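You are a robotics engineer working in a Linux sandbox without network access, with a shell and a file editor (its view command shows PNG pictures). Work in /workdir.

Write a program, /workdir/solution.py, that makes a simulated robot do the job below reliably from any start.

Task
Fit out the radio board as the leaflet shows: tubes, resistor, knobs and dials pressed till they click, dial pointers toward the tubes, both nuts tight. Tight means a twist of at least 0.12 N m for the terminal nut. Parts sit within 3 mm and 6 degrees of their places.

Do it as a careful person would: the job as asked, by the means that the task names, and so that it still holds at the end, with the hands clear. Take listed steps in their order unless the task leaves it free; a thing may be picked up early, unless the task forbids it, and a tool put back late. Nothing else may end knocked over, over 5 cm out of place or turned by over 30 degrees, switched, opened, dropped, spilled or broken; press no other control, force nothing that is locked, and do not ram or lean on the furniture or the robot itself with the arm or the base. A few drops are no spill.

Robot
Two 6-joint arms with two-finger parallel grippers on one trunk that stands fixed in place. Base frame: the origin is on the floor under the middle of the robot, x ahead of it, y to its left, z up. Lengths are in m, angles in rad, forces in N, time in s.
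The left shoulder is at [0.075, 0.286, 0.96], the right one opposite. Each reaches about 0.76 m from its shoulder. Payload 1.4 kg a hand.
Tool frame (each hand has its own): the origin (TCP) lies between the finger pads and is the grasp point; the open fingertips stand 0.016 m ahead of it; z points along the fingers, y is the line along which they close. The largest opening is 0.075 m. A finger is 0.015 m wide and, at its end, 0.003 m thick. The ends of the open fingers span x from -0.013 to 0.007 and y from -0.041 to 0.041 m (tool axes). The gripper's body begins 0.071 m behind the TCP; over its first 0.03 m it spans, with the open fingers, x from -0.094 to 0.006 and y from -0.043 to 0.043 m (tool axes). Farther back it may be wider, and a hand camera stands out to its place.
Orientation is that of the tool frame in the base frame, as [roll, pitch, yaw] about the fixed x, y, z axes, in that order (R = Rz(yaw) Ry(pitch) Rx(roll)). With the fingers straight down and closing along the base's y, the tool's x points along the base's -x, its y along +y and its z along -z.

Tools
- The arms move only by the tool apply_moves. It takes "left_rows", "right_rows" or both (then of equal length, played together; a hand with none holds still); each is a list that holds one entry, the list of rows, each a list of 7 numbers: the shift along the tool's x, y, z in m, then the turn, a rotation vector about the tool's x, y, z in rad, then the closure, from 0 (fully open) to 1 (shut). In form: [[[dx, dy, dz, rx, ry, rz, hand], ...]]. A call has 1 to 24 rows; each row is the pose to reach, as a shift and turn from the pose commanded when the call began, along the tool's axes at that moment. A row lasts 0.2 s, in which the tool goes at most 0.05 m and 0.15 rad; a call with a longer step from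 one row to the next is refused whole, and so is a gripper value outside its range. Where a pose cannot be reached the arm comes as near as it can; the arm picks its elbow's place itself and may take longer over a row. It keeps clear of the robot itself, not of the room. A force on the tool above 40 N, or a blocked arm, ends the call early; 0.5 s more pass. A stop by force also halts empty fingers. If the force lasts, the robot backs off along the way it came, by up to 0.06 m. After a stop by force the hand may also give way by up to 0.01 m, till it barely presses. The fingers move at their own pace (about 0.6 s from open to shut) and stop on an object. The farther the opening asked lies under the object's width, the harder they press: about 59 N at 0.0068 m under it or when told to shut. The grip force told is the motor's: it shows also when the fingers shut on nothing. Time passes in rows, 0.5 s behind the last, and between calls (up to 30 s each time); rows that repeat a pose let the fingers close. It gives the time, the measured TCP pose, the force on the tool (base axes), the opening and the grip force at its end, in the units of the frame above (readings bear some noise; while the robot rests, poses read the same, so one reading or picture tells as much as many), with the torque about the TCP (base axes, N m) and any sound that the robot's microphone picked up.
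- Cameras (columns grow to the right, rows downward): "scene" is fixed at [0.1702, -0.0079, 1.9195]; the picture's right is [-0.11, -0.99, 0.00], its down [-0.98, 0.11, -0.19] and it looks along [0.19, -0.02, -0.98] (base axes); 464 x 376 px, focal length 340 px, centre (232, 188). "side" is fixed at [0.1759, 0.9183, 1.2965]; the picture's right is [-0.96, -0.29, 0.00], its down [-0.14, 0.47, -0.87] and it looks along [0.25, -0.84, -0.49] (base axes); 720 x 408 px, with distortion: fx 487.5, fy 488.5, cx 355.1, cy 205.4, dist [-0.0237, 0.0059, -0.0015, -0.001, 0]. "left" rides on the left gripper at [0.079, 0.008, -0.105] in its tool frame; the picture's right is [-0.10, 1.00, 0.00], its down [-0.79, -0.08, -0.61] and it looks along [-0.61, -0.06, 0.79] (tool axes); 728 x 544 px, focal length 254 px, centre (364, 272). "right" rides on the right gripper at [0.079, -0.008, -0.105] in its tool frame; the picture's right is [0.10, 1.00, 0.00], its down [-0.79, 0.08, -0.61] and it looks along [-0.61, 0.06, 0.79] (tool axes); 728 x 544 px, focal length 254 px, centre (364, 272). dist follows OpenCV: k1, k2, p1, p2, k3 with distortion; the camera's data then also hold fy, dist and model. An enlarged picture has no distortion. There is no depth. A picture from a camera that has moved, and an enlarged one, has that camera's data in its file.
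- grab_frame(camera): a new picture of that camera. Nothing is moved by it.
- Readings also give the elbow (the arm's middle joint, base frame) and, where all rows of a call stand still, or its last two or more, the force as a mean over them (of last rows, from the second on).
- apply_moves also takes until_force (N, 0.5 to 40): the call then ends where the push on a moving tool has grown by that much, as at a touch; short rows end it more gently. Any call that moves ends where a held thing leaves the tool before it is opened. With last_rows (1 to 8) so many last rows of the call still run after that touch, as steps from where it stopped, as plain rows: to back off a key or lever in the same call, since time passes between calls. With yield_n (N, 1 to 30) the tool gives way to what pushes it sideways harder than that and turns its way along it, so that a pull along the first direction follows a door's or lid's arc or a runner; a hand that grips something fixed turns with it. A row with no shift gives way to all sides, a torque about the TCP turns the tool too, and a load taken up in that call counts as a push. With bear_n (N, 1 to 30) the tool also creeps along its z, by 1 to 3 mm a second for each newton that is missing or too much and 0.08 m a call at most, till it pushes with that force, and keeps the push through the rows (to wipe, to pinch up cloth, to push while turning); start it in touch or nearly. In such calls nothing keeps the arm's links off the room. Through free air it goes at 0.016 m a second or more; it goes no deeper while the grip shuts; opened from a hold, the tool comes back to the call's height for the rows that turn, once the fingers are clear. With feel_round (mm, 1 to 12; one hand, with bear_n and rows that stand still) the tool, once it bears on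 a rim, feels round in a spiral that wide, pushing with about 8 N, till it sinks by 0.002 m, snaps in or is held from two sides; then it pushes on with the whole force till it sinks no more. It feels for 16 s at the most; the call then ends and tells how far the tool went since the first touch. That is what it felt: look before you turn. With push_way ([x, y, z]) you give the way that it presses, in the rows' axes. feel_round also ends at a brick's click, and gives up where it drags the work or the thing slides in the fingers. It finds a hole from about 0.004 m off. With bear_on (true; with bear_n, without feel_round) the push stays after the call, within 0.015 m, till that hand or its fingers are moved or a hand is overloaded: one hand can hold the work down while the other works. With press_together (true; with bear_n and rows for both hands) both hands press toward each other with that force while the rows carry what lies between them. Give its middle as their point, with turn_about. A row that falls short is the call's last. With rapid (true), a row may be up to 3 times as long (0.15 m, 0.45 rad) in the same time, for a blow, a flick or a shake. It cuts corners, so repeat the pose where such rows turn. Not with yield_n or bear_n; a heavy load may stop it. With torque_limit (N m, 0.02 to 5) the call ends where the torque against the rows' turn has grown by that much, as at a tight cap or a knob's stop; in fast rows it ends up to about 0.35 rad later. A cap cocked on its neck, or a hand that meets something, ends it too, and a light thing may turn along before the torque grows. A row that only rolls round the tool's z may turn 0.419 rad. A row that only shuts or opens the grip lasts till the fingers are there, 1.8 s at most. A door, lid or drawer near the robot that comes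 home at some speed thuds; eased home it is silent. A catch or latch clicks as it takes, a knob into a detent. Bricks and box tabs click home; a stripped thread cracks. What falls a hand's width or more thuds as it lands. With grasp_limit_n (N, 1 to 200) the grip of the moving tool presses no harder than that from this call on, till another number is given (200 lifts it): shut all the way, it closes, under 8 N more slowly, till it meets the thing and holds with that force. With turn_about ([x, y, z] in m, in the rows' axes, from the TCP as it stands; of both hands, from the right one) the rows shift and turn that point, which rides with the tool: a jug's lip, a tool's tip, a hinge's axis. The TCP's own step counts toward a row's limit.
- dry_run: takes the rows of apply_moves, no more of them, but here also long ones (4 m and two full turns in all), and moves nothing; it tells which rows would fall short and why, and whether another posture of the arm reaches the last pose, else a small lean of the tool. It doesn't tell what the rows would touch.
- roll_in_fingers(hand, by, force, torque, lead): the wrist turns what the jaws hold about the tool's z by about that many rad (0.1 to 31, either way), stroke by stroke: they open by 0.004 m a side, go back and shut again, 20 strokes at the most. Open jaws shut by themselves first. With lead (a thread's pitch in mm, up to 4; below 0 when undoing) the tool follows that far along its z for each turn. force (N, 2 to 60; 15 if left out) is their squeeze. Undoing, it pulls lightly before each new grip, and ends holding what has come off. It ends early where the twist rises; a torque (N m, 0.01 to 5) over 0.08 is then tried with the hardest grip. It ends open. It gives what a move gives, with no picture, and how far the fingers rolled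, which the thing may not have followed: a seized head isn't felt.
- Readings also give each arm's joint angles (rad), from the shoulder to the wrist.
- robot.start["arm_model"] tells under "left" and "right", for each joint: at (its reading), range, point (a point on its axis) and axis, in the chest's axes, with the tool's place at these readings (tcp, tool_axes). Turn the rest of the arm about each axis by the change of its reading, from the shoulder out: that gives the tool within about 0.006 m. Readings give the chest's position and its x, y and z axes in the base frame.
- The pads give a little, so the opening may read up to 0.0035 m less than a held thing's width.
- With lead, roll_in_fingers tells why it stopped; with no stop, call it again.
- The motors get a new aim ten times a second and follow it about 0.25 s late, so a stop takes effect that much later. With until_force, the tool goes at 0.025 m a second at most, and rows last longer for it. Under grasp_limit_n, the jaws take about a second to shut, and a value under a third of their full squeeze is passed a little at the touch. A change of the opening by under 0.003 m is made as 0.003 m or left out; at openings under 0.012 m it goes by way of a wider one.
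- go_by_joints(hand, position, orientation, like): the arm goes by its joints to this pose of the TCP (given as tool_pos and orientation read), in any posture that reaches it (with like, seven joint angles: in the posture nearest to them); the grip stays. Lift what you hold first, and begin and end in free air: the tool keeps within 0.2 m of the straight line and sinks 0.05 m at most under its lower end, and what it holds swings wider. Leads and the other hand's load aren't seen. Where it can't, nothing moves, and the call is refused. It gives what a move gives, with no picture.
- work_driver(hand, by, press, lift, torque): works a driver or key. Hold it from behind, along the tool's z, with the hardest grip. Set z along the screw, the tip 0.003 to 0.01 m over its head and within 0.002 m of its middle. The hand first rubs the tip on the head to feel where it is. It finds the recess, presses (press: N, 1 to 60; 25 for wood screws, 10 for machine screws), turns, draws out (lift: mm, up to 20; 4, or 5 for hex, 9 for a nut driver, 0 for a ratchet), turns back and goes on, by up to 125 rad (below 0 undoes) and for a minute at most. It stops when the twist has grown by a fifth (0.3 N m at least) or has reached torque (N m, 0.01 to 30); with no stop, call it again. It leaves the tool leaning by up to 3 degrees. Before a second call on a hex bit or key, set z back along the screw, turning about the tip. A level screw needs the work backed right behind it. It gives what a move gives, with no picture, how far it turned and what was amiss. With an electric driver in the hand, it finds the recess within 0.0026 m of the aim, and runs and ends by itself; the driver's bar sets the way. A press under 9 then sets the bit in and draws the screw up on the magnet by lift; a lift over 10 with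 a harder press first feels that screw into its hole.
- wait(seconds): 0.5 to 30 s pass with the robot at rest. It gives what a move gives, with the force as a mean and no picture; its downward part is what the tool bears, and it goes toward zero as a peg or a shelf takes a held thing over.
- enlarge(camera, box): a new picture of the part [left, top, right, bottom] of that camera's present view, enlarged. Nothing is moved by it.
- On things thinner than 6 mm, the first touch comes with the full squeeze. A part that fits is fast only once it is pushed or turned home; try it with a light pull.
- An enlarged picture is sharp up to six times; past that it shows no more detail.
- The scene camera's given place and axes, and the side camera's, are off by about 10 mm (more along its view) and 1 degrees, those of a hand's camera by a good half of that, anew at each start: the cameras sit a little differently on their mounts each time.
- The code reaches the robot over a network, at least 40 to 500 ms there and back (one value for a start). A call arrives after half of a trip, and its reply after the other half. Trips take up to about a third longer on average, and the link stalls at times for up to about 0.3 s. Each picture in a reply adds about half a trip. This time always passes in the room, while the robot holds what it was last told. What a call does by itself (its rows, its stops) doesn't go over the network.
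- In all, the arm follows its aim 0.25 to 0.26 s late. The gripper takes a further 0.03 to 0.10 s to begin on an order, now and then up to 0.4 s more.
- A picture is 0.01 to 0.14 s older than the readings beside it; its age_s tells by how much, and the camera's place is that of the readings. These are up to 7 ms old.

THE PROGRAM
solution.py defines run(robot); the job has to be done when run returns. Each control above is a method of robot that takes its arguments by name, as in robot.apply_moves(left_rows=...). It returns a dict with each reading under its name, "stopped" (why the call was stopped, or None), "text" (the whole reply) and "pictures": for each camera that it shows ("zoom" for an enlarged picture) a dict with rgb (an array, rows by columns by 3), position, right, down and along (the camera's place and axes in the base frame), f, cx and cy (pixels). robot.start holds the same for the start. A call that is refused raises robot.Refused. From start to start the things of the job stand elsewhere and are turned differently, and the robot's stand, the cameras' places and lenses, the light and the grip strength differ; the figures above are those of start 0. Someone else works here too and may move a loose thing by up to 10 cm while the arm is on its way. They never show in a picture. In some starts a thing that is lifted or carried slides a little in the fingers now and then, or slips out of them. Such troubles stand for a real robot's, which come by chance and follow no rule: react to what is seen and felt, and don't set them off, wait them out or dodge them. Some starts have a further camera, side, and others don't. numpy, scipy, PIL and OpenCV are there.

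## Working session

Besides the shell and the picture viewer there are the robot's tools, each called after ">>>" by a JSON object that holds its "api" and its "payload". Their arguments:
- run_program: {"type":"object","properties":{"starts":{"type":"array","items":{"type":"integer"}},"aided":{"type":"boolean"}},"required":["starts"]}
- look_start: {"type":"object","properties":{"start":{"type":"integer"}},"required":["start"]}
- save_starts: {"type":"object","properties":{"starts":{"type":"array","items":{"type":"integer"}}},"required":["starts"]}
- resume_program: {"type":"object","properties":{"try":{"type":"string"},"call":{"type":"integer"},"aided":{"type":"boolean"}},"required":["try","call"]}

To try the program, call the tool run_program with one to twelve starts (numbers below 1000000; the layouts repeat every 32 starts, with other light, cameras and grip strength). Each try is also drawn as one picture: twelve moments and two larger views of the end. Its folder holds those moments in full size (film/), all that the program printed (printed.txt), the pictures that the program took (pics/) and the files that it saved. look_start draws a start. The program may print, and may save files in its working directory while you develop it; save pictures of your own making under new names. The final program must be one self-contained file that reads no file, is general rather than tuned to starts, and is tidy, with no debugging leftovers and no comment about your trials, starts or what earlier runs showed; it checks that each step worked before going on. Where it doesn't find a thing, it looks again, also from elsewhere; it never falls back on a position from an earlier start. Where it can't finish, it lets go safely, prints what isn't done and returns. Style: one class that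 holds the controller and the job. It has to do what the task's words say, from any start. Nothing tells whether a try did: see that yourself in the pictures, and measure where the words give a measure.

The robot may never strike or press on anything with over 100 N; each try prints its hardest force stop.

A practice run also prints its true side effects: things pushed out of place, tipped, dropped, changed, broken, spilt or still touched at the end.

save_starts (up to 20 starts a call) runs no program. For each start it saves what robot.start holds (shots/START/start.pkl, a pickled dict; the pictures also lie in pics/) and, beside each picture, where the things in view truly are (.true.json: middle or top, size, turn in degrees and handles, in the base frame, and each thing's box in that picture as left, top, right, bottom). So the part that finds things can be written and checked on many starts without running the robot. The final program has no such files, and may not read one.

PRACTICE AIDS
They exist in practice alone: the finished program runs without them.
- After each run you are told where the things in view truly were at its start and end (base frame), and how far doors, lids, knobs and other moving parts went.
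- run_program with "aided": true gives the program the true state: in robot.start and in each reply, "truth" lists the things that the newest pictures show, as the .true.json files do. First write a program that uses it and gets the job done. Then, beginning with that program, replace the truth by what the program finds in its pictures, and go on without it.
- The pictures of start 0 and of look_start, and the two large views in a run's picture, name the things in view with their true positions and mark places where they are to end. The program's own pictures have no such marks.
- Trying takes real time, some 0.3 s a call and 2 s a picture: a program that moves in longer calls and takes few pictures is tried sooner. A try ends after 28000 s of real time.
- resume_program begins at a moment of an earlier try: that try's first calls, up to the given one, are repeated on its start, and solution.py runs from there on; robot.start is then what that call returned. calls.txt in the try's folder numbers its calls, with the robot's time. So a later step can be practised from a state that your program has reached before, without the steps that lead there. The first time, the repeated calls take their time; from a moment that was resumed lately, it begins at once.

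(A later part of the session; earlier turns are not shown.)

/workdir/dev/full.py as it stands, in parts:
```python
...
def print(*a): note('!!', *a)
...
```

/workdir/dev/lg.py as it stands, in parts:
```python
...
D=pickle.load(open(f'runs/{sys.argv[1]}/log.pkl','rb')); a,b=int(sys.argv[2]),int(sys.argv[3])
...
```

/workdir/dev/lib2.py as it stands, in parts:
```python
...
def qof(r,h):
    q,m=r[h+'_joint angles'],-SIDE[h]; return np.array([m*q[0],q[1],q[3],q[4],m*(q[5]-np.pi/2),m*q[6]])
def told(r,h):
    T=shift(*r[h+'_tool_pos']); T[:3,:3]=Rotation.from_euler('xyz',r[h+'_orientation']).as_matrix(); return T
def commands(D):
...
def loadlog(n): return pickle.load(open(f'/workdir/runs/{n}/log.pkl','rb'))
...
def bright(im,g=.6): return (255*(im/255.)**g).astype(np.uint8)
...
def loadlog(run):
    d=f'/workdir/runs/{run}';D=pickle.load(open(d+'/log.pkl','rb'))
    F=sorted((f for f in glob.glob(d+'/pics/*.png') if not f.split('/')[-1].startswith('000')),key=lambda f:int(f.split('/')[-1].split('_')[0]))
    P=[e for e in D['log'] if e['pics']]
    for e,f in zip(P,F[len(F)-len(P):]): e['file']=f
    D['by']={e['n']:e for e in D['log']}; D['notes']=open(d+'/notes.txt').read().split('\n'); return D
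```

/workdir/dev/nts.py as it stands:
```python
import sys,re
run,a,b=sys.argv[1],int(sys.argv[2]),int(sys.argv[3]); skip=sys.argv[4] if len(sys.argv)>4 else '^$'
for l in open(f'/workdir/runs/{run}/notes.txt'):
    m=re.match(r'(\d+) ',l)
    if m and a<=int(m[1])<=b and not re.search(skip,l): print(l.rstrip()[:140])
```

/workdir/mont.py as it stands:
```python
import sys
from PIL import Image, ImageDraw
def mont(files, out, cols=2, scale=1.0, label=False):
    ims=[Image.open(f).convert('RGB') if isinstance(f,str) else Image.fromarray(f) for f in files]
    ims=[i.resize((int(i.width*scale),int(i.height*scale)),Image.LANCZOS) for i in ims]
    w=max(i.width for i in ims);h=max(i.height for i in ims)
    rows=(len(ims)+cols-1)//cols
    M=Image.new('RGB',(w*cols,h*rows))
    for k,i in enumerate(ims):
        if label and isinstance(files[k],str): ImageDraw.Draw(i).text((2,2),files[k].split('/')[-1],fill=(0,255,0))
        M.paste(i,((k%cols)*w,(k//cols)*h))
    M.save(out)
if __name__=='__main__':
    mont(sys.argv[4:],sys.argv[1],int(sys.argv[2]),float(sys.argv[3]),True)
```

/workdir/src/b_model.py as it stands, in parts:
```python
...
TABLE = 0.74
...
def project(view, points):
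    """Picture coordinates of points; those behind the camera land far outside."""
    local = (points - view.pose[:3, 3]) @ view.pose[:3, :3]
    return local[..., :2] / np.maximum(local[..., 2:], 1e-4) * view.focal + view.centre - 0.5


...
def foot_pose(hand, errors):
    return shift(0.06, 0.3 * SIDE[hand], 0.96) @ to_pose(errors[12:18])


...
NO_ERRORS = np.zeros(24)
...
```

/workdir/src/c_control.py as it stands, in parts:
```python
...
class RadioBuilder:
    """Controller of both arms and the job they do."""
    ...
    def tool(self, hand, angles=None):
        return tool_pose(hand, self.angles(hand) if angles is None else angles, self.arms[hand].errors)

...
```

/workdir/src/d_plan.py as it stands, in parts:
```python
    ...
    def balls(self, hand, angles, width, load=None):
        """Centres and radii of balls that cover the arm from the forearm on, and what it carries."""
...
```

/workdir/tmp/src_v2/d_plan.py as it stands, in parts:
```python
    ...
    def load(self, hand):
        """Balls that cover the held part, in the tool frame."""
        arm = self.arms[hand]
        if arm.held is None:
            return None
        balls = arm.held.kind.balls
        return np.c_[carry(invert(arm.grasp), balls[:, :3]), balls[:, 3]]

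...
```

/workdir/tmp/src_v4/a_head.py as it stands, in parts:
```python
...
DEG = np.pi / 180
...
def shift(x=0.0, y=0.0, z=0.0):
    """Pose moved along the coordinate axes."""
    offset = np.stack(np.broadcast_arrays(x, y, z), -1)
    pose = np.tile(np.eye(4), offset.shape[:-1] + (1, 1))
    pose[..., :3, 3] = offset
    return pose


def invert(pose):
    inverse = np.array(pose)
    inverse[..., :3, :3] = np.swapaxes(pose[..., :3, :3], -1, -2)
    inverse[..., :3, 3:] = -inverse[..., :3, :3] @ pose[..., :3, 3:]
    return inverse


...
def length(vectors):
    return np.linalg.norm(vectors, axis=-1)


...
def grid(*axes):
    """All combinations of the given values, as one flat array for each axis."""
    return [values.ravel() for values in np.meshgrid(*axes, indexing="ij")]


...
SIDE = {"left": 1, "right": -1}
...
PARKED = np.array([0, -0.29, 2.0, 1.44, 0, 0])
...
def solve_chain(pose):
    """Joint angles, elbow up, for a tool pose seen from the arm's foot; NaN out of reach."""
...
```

View /workdir/tmp/m.png

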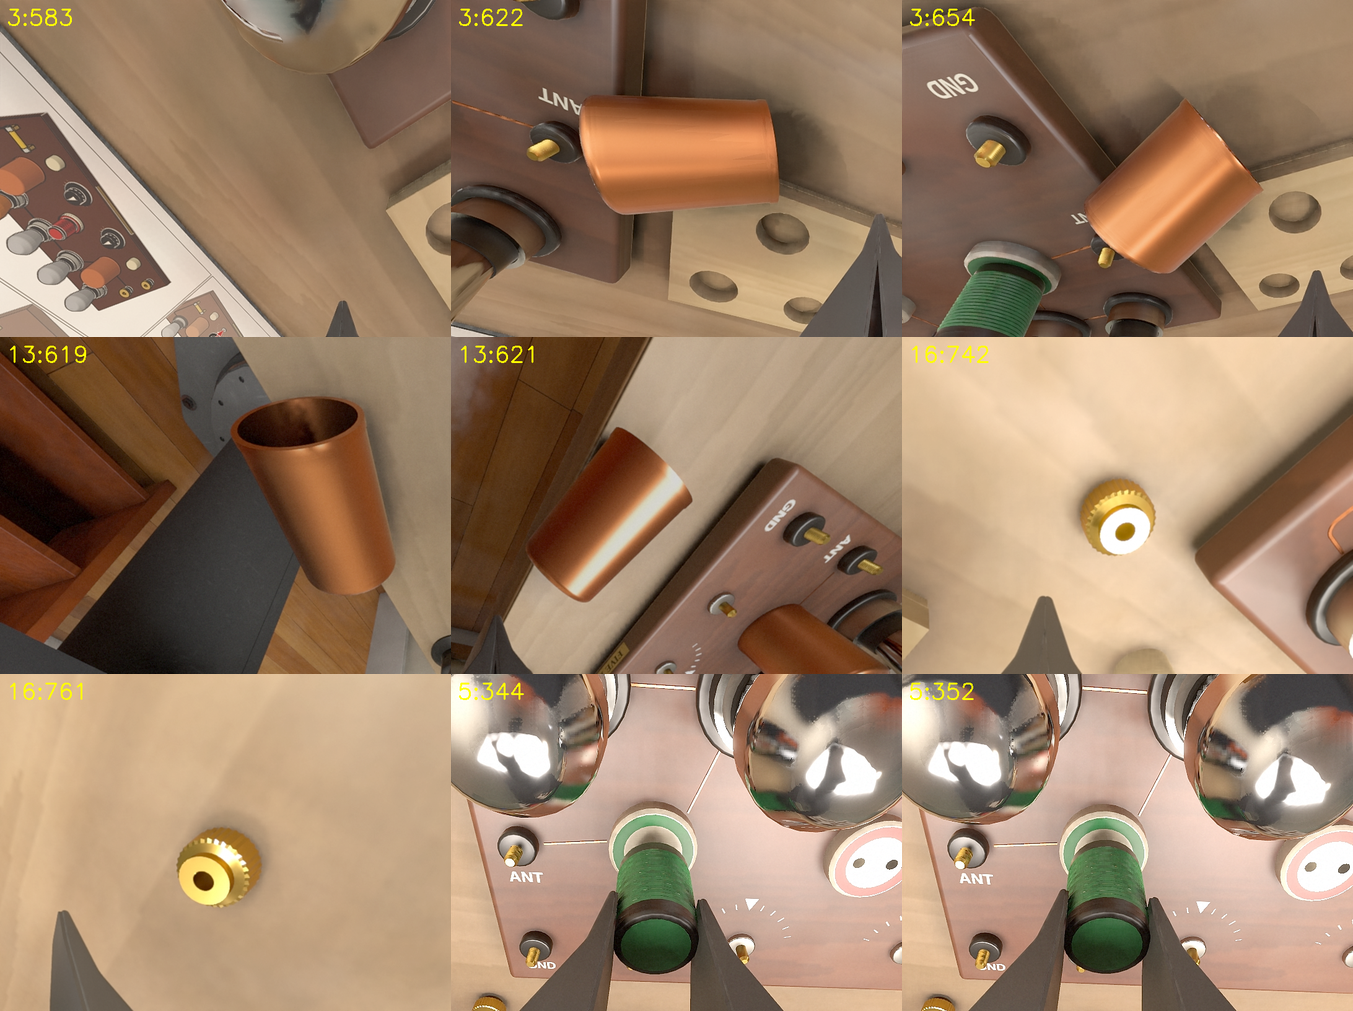

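```bash
cd /workdir; cat > tmp/t1.py <<'E'
exec(open('/workdir/dev/lib2.py').read())
ims=[]
for i in (0,3,5,8,11,13):
    st=pickle.load(open(f'shots/{i}/start.pkl','rb')); p=st['pictures']['scene']; print(i,p['rgb'].shape,p['f'],np.round(p['position'],3),[k for k in p if k not in('rgb',)])
    T=shift(*p['position']); T[:3,:3]=np.array([p[k] for k in ('right','down','along')]).T
    v=SimpleNamespace(pose=T,focal=p['f'],centre=np.array([p['cx'],p['cy']]))
    im=np.ascontiguousarray(bright(p['rgb'],.8))
    b=RadioBuilder.__new__(RadioBuilder); b.arms={h:SimpleNamespace(errors=NO_ERRORS) for h in SIDE}
    for h in SIDE:
        c,r=b.balls(h,PARKED,0.03)
        for u,rr,cc in zip(project(v,c),r,c): cv2.circle(im,tuple(int(x) for x in u),int(rr*v.focal/length(cc-T[:3,3])),(0,255,0),1)
    for u in project(v,np.array(grid((0.2,0.8),(-.65,.65),(TABLE,))).T): cv2.circle(im,tuple(int(x) for x in u),3,(255,0,0),-1)
    ims.append(im)
mont(ims,'tmp/m.png',3,1.0)
print(json.dumps(json.load(open(glob.glob('shots/3/pics/*scene*.true.json')[0])))[:1500])
E
python tmp/t1.py
```

```text
0 (376, 464, 3) 339.8 [ 0.17 -0.01  1.92] ['position', 'right', 'down', 'along', 'f', 'cx', 'cy', 'age_s']
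3 (376, 464, 3) 357.3 [ 0.13 -0.01  1.91] ['position', 'right', 'down', 'along', 'f', 'cx', 'cy', 'age_s']
5 (376, 464, 3) 358.2 [ 0.15 -0.25  1.86] ['position', 'right', 'down', 'along', 'f', 'cx', 'cy', 'age_s']
8 (376, 464, 3) 340.7 [ 0.21 -0.11  1.88] ['position', 'right', 'down', 'along', 'f', 'cx', 'cy', 'age_s']
11 (376, 464, 3) 372.6 [ 0.11 -0.03  1.88] ['position', 'right', 'down', 'along', 'f', 'cx', 'cy', 'age_s']
13 (376, 464, 3) 413.4 [ 0.19 -0.03  1.89] ['position', 'right', 'down', 'along', 'f', 'cx', 'cy', 'age_s']
{"time_s": 0.0, "things": [{"name": "radio board", "centre": [0.387, 0.015, 0.762], "size": [0.38, 0.2, 0.044], "yaw": -90.0, "tilt": 0, "foot_top_z": [0.74, 0.784], "box": [195, 142, 326, 245]}, {"name": "green coil", "centre": [0.283, -0.442, 0.768], "size": [0.03, 0.03, 0.056], "yaw": -1.0, "tilt": 0, "foot_top_z": [0.74, 0.796], "box": [375, 280, 391, 291]}, {"name": "red coil", "centre": [0.499, -0.469, 0.768], "size": [0.03, 0.03, 0.056], "yaw": -99.0, "tilt": 0, "foot_top_z": [0.74, 0.796], "box": [407, 219, 423, 230]}, {"name": "blue coil", "centre": [0.344, -0.462, 0.768], "size": [0.03, 0.03, 0.056], "yaw": -145.0, "tilt": 0, "foot_top_z": [0.74, 0.796], "box": [388, 264, 404, 275]}, {"name": "copper shield can", "centre": [0.31, 0.321, 0.773], "size": [0.049, 0.049, 0.066], "yaw": -17.0, "tilt": 0, "foot_top_z": [0.74, 0.806], "box": [156, 163, 174, 181]}, {"name": "copper shield can", "centre": [0.238, 0.18, 0.773], "size": [0.049, 0.049, 0.066], "yaw": 72.0, "tilt": 0, "foot_top_z": [0.74, 0.806], "box": [185, 201, 202, 219]}, {"name": "silvered amplifier tube", "centre": [0.589, 0.403, 0.758], "size": [0.038, 0.038, 0.09], "yaw": 22.0, "tilt": 86, "foot_top_z": [0.732, 0.784], "box": [170, 85, 195, 102]}, {"name": "silvered amplifier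 tube", "centre": [0.463, 0.328, 0.79], "size": [0.038, 0.038, 0.09], "yaw": -87.0, "tilt": 0, "foot_top_z": [0.745, 0.835]}, {"name": "silvered amplifier tube", "centre": [0.31, 0.465, 0.758], "size": [0.038, 0.038, 0.09], "yaw": -4
```

View /workdir/tmp/m.png

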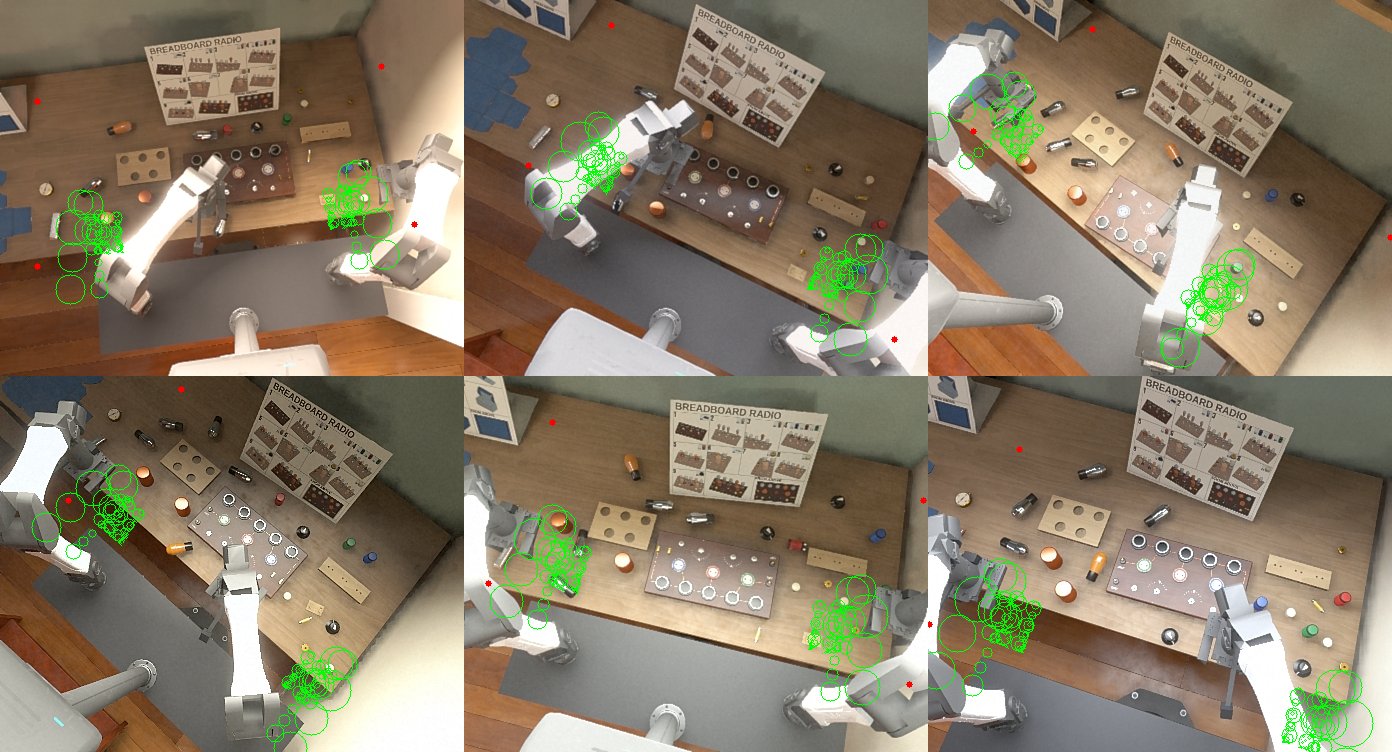

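```bash
cd /workdir; python dev/nts.py 027_start11 1330 1410 'board|held' | head -60; cat dev/lg.py; cat > tmp/t2.py <<'E'
exec(open('/workdir/dev/lib2.py').read())
run,a,b=sys.argv[1],int(sys.argv[2]),int(sys.argv[3]); D=loadlog(run)
B=RadioBuilder.__new__(RadioBuilder); B.arms=D['arms']
for e,h,rows in commands(D):
    if a<=e['n']<=b:
        r=e['reply']; q=qof(r,h); c,rad=B.balls(h,q,r[h+'_width']); hgt=c[:,2]-rad-TABLE
        qa=solve_chain(rows[-1] if False else invert(foot_pose(h,NO_ERRORS))@rows[-1])
        print(e['n'],h[0],len(rows),'q',q,'F',r[h+'_wrist_force'],'T',r[h+'_ft_torque'],'low %.0f #%d'%(hgt.min()*1e3,hgt.argmin()),'tcp',B.tool(h,q)[:3,3]*1e3,(r['stopped'] or '')[:60])
E
python tmp/t2.py 027_start11 1336 1360
```

```text
1333 found dial ([692.9 -374.1 751.9])
1335 examine right (0.97) 22.28 [4.1 0.7 -0.5]
1335 plan l:(0 99.00) r:(1630 0.35) direct (0.99 right)
1335 grasp right lean 44 to 38 cam 44 tilt 0
1339   see [0.1 -0.8 0.6 -0.1 0.1 -0.1] 0.86
1341   see [5.3 -0.1 -0.3 -0.1 0.2 -0.8] 0.85
1342 !! dial: stopped in row 3 (right hand): the force on the tool passed its limit at 40 N (the readings are from after the stop); the comm
1346 examine right (0.92) 21.69 [4.2 5.0 1.2]
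1346 plan l:(0 99.00) r:(1665 0.28) direct (1.14 right)
1346 grasp right lean 39 to 20 cam 39 tilt -0
1349   see [-11.6 0.1 -0.4 0.1 0.0 0.1] 0.88
1351   see [1.3 2.3 -1.5 -0.0 0.2 0.1] 0.85
1353   see [3.4 -1.0 -0.1 -0.1 -0.0 0.8] 0.87
1355   see [3.6 -3.0 1.2 -0.1 -0.1 0.4] 0.87
1356  near [-5.2 -3.0 2.7]
1357 !! dial: stopped in row 1 (right hand): the force on the tool passed its limit at 40 N (the readings are from after the stop); the comm
1362 examine right (0.93) 21.95 [-7.3 8.8 -0.6]
1362 plan l:(0 99.00) r:(1739 0.36) direct (0.81 right)
1362 grasp right lean 36 to 18 cam 36 tilt -0
1365   see [0.7 -4.7 -0.2 0.1 0.1 -0.8] 0.90
1367   see [6.8 0.6 0.9 -0.1 0.0 0.0] 0.84
1368 !! dial: stopped in row 3 (right hand): the force on the tool passed its limit at 40 N (the readings are from after the stop); the comm
1372 examine right (0.91) 22.53 [-1.8 3.1 0.8]
1372 plan l:(0 99.00) r:(1711 0.25) direct (0.94 right)
1372 grasp right lean 39 to 20 cam 39 tilt -0
1375   see [-4.1 -2.1 -0.6 0.1 0.0 -0.1] 0.87
1377   see [3.8 1.4 -0.7 -0.1 0.1 -0.1] 0.87
1379   see [4.1 -1.4 1.9 -0.0 -0.0 2.3] 0.28
1379 !! dial: it is no longer where it was
1382 examine right (0.93) 22.42 [0.8 -3.9 1.4]
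1382 plan l:(0 99.00) r:(1747 0.25) direct (1.11 right)
1382 grasp right lean 47 to 38 cam 47 tilt 0
1385   see [-2.4 1.6 -1.1 -0.2 0.0 -0.4] 0.82
1387   see [3.4 1.6 0.8 -0.0 0.1 -1.0] 0.84
1389   see [5.6 -1.1 -0.2 -0.0 -0.0 -0.0] 0.86
1391   see [8.3 -1.7 3.1 -0.1 -0.0 -0.0] 0.84
1391 !! dial: the way leads out of reach
1394 examine right (0.77) 20.19 [-0.1 1.4 3.1]
1394 plan l:(0 99.00) r:(1695 0.12) direct (1.28 right)
1394 grasp right lean 41 to 14 cam 41 tilt -0
1397   see [1.2 -3.2 0.4 0.0 0.0 -1.3] 0.23
1397 !! dial: it is no longer where it was
1399 examine right (0.78) 20.00 [-15.4 1.0 -3.4]
1399 plan l:(0 99.00) r:(1707 0.15) direct (0.80 right)
1399 grasp right lean 37 to 17 cam 37 tilt -0
1402   see [-2.9 -3.1 -1.2 0.1 0.2 0.1] 0.89
1404   see [6.6 0.9 0.7 -0.0 0.1 0.2] 0.84
1405 !! dial: stopped in row 3 (right hand): the force on the tool passed its limit at 40 N (the readings are from after the stop); the comm
import pickle,sys,numpy as np
np.set_printoptions(precision=2,suppress=True,linewidth=200)
D=pickle.load(open(f'runs/{sys.argv[1]}/log.pkl','rb')); a,b=int(sys.argv[2]),int(sys.argv[3])
for e in D['log']:
    r=e['reply']
    if a<=e['n']<=b and (len(sys.argv)<5 or r.get('heard') or r.get('stopped')):
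        h='left' if 'left_rows' in e['kw'] or e['kw'].get('camera')=='left' or e['kw'].get('hand')=='left' else 'right'
        rows=e['kw'].get(h+'_rows')
        print(e['n'],e['name'][:7],h[0],len(rows[0]) if rows else '',r.get('time_s'),r.get(h+'_wrist_force'),r.get(h+'_width'),r.get(h+'_gripper_force'),r.get('heard') or '',r.get('stopped') or '')
1336 r 1 q [-0.2   1.11  0.88  0.8   0.17  1.62] F [2.5, -0.3, 0.7] T [0.03, 0.01, -0.01] low 29 #0 tcp [ 625.89 -406.06  790.38] 
1337 r 24 q [-0.25  1.17  0.84  0.48 -0.54 -0.73] F [-15.8, 5.2, 0.4] T [-0.06, -0.04, -0.11] low 38 #0 tcp [ 664.38 -397.96  793.85] 
1338 r 1 q [-0.25  1.17  0.83  0.48 -0.55 -0.78] F [-5.8, 1.4, 0.3] T [-0.03, 0.0, -0.02] low 41 #21 tcp [ 666.91 -397.88  795.96] 
1340 r 4 q [-0.22  1.28  0.71  0.48 -0.54 -0.74] F [-7.3, 1.8, 0.4] T [0.01, -0.07, 0.07] low 14 #0 tcp [ 680.08 -385.88  769.79] 
1342 r 3 q [-0.21  1.33  0.61  0.47 -0.53 -0.73] F [-12.3, 1.8, -1.5] T [0.03, -0.04, 0.06] low 20 #21 tcp [ 698.85 -383.22  775.62] stopped in row 3 (right hand): the force on the tool passed 
1344 r 4 q [-0.24  1.21  0.79  0.46 -0.55 -0.76] F [4.2, 0.3, -1.5] T [0.01, 0.07, -0.07] low 35 #21 tcp [ 677.4  -394.93  790.52] 
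1345 r 11 q [-0.02  1.22  0.62  0.91 -0.05 -1.44] F [-1.9, -1.0, -0.3] T [0.05, -0.05, 0.0] low 41 #21 tcp [ 647.83 -354.17  802.25] 
1347 r 1 q [-0.02  1.22  0.63  0.91 -0.05 -1.44] F [10.1, 0.0, -0.1] T [0.05, 0.01, 0.02] low 41 #21 tcp [ 647.59 -353.82  802.67] 
1348 r 11 q [-0.16  1.13  0.9   0.39 -0.28 -0.45] F [9.6, -1.1, -1.1] T [-0.05, 0.1, -0.03] low 39 #0 tcp [ 671.7  -378.91  794.52] 
1350 r 4 q [-0.15  1.19  0.85  0.36 -0.28 -0.44] F [-12.9, 2.0, 2.0] T [0.0, -0.1, 0.03] low 23 #21 tcp [ 683.18 -376.54  778.6 ] 
1352 r 3 q [-0.14  1.26  0.76  0.39 -0.27 -0.43] F [-12.3, 1.4, 1.0] T [0.01, -0.09, 0.05] low 8 #21 tcp [ 689.41 -370.57  763.4 ] 
1354 r 1 q [-0.14  1.29  0.68  0.42 -0.27 -0.45] F [7.7, -2.6, -0.9] T [-0.12, 0.11, -0.03] low 11 #21 tcp [ 694.95 -370.75  766.87] 
1356 r 1 q [-0.14  1.33  0.59  0.45 -0.28 -0.45] F [-15.4, 2.3, 3.4] T [-0.06, -0.07, -0.11] low 22 #21 tcp [ 707.1  -375.54  777.68] 
1357 r 1 q [-0.14  1.35  0.61  0.46 -0.28 -0.45] F [14.4, -2.7, -3.1] T [0.02, 0.06, 0.01] low -2 #0 tcp [ 693.92 -369.57  753.79] stopped in row 1 (right hand): the force on the tool passed 
1359 r 1 q [-0.14  1.33  0.63  0.44 -0.29 -0.45] F [-4.7, 1.1, 0.6] T [0.0, -0.15, 0.02] low 7 #21 tcp [ 699.28 -370.61  763.14] 
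1360 r 4 q [-0.16  1.19  0.83  0.42 -0.29 -0.47] F [11.9, -1.7, -1.4] T [0.02, 0.15, 0.0] low 20 #0 tcp [ 674.04 -375.72  776.19] 
```

```bash
cd /workdir; cat > tmp/t2.py <<'E'
exec(open('/workdir/dev/lib2.py').read())
run,a,b=sys.argv[1],int(sys.argv[2]),int(sys.argv[3]); D=loadlog(run)
B=RadioBuilder.__new__(RadioBuilder); B.arms=D['arms']
for e,h,rows in commands(D):
    if a<=e['n']<=b:
        r=e['reply']; q=qof(r,h); c,rad=B.balls(h,q,r[h+'_width']); hgt=c[:,2]-rad-TABLE
        qa=solve_chain(invert(foot_pose(h,NO_ERRORS))@rows[-1])
        print(e['n'],h[0],len(rows),'t %.1f'%r['time_s'],'aim',qa/DEG,'off',(q-qa)/DEG,'F',r[h+'_wrist_force'],'d',(told(r,h)-rows[-1])[:3,3]*1e3,(r['stopped'] or '')[:20])
E
python tmp/t2.py 027_start11 1336 1358; python tmp/t2.py 027_start11 1383 1392;  python tmp/t2.py 027_start8 910 942; python dev/nts.py 027_start8 910 942
```

```text
1336 r 1 t 2553.7 aim [-11.43  64.2   49.11  46.69   9.84  93.17] off [-0.14 -0.6   1.19 -1.08 -0.26 -0.35] F [2.5, -0.3, 0.7] d [-0.03 -0.94  0.54] 
1337 r 24 t 2559.4 aim [-14.32  67.41  47.63  27.62 -31.31 -42.32] off [ 0.11 -0.49  0.49 -0.12  0.38  0.21] F [-15.8, 5.2, 0.4] d [-0.22  0.55  2.28] 
1338 r 1 t 2560.6 aim [-14.37  67.46  47.61  27.3  -32.   -44.59] off [ 0.16 -0.48  0.17  0.2   0.38  0.19] F [-5.8, 1.4, 0.3] d [-0.38  0.68  2.26] 
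1340 r 4 t 2563.0 aim [-12.39  74.46  38.49  29.   -30.58 -42.47] off [-0.33 -0.83  2.02 -1.21 -0.35 -0.21] F [-7.3, 1.8, 0.4] d [-2.   -2.06 -0.63] 
1342 r 3 t 2565.7 aim [-11.2   81.61  26.6   32.78 -29.42 -40.52] off [-0.78 -5.23  8.29 -5.8  -0.99 -1.19] F [-12.3, 1.8, -1.5] d [ 2.56 -8.14 16.86] stopped in row 3 (ri
1344 r 4 t 2568.6 aim [-13.77  68.02  46.23  24.55 -31.51 -43.55] off [ 0.08  1.19 -1.03  1.57  0.01  0.06] F [4.2, 0.3, -1.5] d [-3.78  1.44 -9.74] 
1345 r 11 t 2572.0 aim [ -0.8   69.06  36.13  51.96  -2.74 -82.3 ] off [-0.12  0.73 -0.32  0.06 -0.05 -0.09] F [-1.9, -1.0, -0.3] d [-0.36 -0.67 -5.67] 
1347 r 1 t 2574.4 aim [ -0.8   69.06  36.13  51.96  -2.74 -82.3 ] off [-0.12  0.61 -0.21  0.06 -0.17  0.03] F [10.1, 0.0, -0.1] d [-0.56 -0.77 -4.97] 
1348 r 11 t 2577.6 aim [ -9.31  63.96  51.21  22.53 -16.24 -25.25] off [ 0.08  0.62  0.42  0.05  0.15 -0.24] F [9.6, -1.1, -1.1] d [-3.29  0.73 -9.27] 
1350 r 4 t 2580.0 aim [ -8.62  68.9   47.9   21.07 -15.85 -24.93] off [-0.2  -0.61  0.57 -0.38 -0.12 -0.16] F [-12.9, 2.0, 2.0] d [ 0.12 -1.4   2.62] 
1352 r 3 t 2582.2 aim [ -7.88  73.64  41.41  23.29 -15.29 -24.47] off [-0.14 -1.16  1.9  -1.12  0.   -0.45] F [-12.3, 1.4, 1.0] d [-0.54 -1.68  2.64] 
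1354 r 1 t 2584.0 aim [ -7.9   75.55  37.52  25.42 -16.07 -25.59] off [-0.13 -1.35  1.67 -1.13  0.38  0.1 ] F [7.7, -2.6, -0.9] d [ 0.72 -2.08  6.39] 
1356 r 1 t 2586.1 aim [ -8.24  78.11  32.05  28.4  -16.33 -26.04] off [-0.07 -1.91  1.52 -2.61  0.36  0.14] F [-15.4, 2.3, 3.4] d [ 8.78 -2.83 17.48] 
1357 r 1 t 2587.5 aim [ -8.24  78.11  32.05  28.4  -16.33 -26.04] off [ 0.16 -0.7   3.13 -1.87  0.02  0.02] F [14.4, -2.7, -3.1] d [-3.82  1.67 -8.42] stopped in row 1 (ri
1383 r 1 t 2629.5 aim [-9.24 61.72 45.55 35.19 14.23 65.67] off [ 0.01 -0.02  0.46 -0.47 -0.12 -0.18] F [-2.7, 1.0, 0.4] d [ 0.02  0.5  -1.46] 
1384 r 19 t 2634.2 aim [-14.02  67.16  50.03  23.45 -33.82 -43.16] off [ 0.1  -0.58  0.05  0.33  0.31  0.47] F [-0.9, -0.1, -0.3] d [-0.22  1.39  4.54] 
1386 r 4 t 2636.8 aim [-11.83  72.37  44.23  22.08 -32.06 -40.51] off [ 0.03 -0.35  0.18 -0.31 -0.13 -0.28] F [-15.1, 3.2, 1.8] d [1.4  0.34 3.47] 
1388 r 3 t 2639.1 aim [-10.54  76.45  38.33  23.18 -30.7  -38.25] off [-0.17 -0.48  0.17 -0.49 -0.23 -0.54] F [-17.2, 2.4, 2.2] d [ 2.17 -2.25  5.31] 
1390 r 1 t 2641.1 aim [-10.39  79.44  32.33  26.06 -30.59 -38.06] off [-0.33 -2.03  0.85 -1.88 -0.4  -0.16] F [7.5, -1.5, -0.3] d [ 8.47 -4.59 21.6 ] 
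1392 r 4 t 2643.7 aim [-12.34  70.03  45.47  22.55 -31.91 -40.1 ] off [ 0.14  0.67 -0.15  0.94  0.23  0.39] F [16.2, -4.0, -2.6] d [-4.18  2.28 -8.29] 
910 r 4 t 1585.5 aim [ 42.62  34.17 116.79   0.98  34.97  45.57] off [-0.33 -0.25  0.21 -0.41  0.33 -0.37] F [-2.4, -2.8, -1.0] d [ 2.12 -2.66  1.58] 
911 r 1 t 1586.6 aim [ 42.62  34.17 116.79   0.98  34.97  45.57] off [-0.22 -0.25  0.32 -0.41  0.05 -0.37] F [0.6, 1.0, -1.2] d [ 1.02 -1.56  1.08] 
912 r 6 t 1588.5 aim [ 46.58  25.53 119.83   8.67  37.02  49.71] off [-0.28 -0.04  0.49 -0.99 -0.39 -0.61] F [2.2, 1.1, -2.8] d [ 0.92 -0.74 -1.28] 
913 r 23 t 1593.9 aim [ 20.62  40.56  90.7   -0.23 -14.76 -79.8 ] off [-0.11 -0.68  0.29  0.41  0.04 -0.12] F [-3.8, -1.4, 0.4] d [-0.93 -1.99  3.49] 
915 r 1 t 1596.3 aim [ 20.62  40.56  90.7   -0.23 -14.76 -79.8 ] off [-0.23 -0.56  0.29  0.23  0.04 -0.01] F [5.8, 1.7, -0.9] d [-0.43 -2.39  2.99] 
916 r 15 t 1600.1 aim [ 12.45  67.41  50.96  30.8  -31.19 -32.85] off [-0.36 -0.44 -0.26  0.2   0.26 -0.15] F [9.8, 1.9, -1.3] d [ 2.87 -3.36  4.72] 
918 r 4 t 1602.0 aim [ 14.02  77.05  35.99  36.55 -31.4  -33.93] off [-0.21  0.64 -2.01  1.55  0.13  0.24] F [3.9, 0.6, 1.1] d [ 1.27 -2.06  2.42] 
920 r 3 t 1603.6 aim [ 14.85  83.21  26.48  39.72 -30.35 -32.8 ] off [-0.24  0.39 -0.58  2.   -0.46 -0.37] F [1.3, -0.1, 0.7] d [-5.84 -2.85 -3.08] 
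922 r 4 t 1605.5 aim [ 12.95  72.29  42.71  34.55 -31.65 -34.77] off [ 0.05  0.13 -0.71 -3.44  0.55  0.45] F [7.5, 1.6, -1.5] d [15.79  3.29  8.76] 
923 r 24 t 1611.2 aim [19.18 70.04 30.22 46.22 15.63 79.47] off [-0.27 -0.42  0.67 -0.33 -0.32 -0.29] F [-6.7, -2.4, -0.3] d [-0.09 -1.9   0.5 ] 
924 r 1 t 1612.1 aim [19.26 70.15 30.11 46.59 16.31 81.85] off [-0.07 -0.48  0.77 -0.47 -0.32 -0.26] F [12.9, 3.3, -1.1] d [-0.05 -0.47  0.1 ] 
926 r 1 t 1614.6 aim [19.26 70.15 30.11 46.59 16.31 81.85] off [-0.18 -0.36  0.77 -0.47 -0.32 -0.38] F [-0.5, -0.6, -0.6] d [-0.15 -0.77 -1.  ] 
927 r 24 t 1620.2 aim [ 11.43  69.19  47.21  35.86 -35.73 -38.68] off [-0.03 -0.49  0.11  0.12  0.33 -0.34] F [5.6, -0.4, 0.5] d [ 1.34 -0.81  4.  ] 
929 r 4 t 1622.1 aim [ 13.31  74.83  39.92  36.08 -34.42 -37.28] off [-0.13 -0.12 -0.1   0.7  -0.29  0.1 ] F [-4.9, -0.3, 3.2] d [-1.35 -0.96  1.68] 
931 r 3 t 1623.8 aim [ 14.14  82.    27.63  41.41 -34.3  -37.95] off [ 0.07 -1.62  2.05 -0.38 -0.12  0.48] F [0.2, -0.3, 0.3] d [-1.96  0.1   5.49] 
933 r 4 t 1625.6 aim [ 12.06  72.21  41.63  37.61 -35.65 -39.81] off [ 0.03  0.5   1.17 -1.63  0.54  0.22] F [9.6, 2.6, -3.1] d [-0.64 -0.99 -9.89] 
934 r 21 t 1630.6 aim [15.33 60.96 48.68 38.54  1.96 71.8 ] off [-0.21  0.35  0.02 -0.27 -0.29 -0.18] F [-10.7, -1.4, -0.4] d [ 0.47 -1.47 -2.95] 
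936 r 1 t 1634.5 aim [15.33 60.96 48.68 38.54  1.96 71.8 ] off [-0.15  0.23 -0.49  0.25 -0.29 -0.18] F [-0.1, -0.8, -0.3] d [ 0.27 -0.57 -0.35] 
937 r 10 t 1637.3 aim [  4.64  76.09  47.21  19.71 -50.21  51.57] off [ 0.06 -0.17 -0.4   0.8   0.32  0.23] F [7.2, 0.5, -0.5] d [0.27 0.58 2.19] 
939 r 4 t 1639.1 aim [  6.93  85.48  31.39  25.41 -48.8   53.61] off [-0.34  0.41 -0.16  1.4  -0.41 -0.09] F [-6.9, -0.5, 1.3] d [-3.67 -2.85 -4.64] 
941 r 11 t 1642.6 aim [18.9  61.79 38.76 55.56  8.61 67.11] off [-0.28  0.32  0.32 -0.27 -0.29 -0.3 ] F [-12.2, -4.3, -1.5] d [-0.28 -2.48 -4.31] 
912 == 15 dial t 1588.50 cpu 108.71
914 examine right (0.96) 21.27 [1.6 -0.3 -0.2]
914 plan l:(0 99.00) r:(496 1.84) direct (1.95 right)
914 grasp right lean 46 to 59 cam 46 tilt -0
917   see [-1.9 -0.0 0.9 -0.1 -0.2 2.2] 0.94
919   see [0.3 -0.6 -3.2 -0.2 -0.2 -0.0] 0.87
921   see [0.9 2.9 -0.6 0.1 0.0 0.2] 0.34
921 !! dial: the way leads out of reach
925 examine right (0.75) 20.45 [-5.9 1.2 3.2]
925 plan l:(0 99.00) r:(1 2.97) direct (3.04 right)
925 grasp right lean 47 to 65 cam 47 tilt 0
928   see [-0.0 -4.1 0.4 0.0 -0.2 0.4] 0.90
930   see [-0.2 1.6 -0.4 -0.0 -0.2 1.0] 0.86
932   see [0.5 -3.2 -0.9 -0.1 -0.0 -0.6] 0.29
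932 !! dial: it is no longer where it was
935 examine right (0.93) 20.78 [-5.4 -0.5 -0.2]
935 plan l:(0 99.00) r:(0 99.00) direct (inf left)
935 detour (inf left) 0.41
935 drag 10.64 right lean 61 to 67 cam 0 tilt 61 [-6.2 -76.4 0.0]
938   see [2.9 2.2 -0.4 -0.0 -0.1 0.5] 0.95
940   see [2.4 -0.2 -0.1 0.0 0.0 -0.3] 0.25
940 !! dial: it is no longer where it was
942 examine right (0.94) 20.79 [-1.6 2.7 0.1]
942 plan l:(0 99.00) r:(0 99.00) direct (inf left)
942 detour (inf left) 0.40
942 drag 11.00 right lean 64 to 68 cam 0 tilt 64 [-12.1 -65.0 0.0]
```

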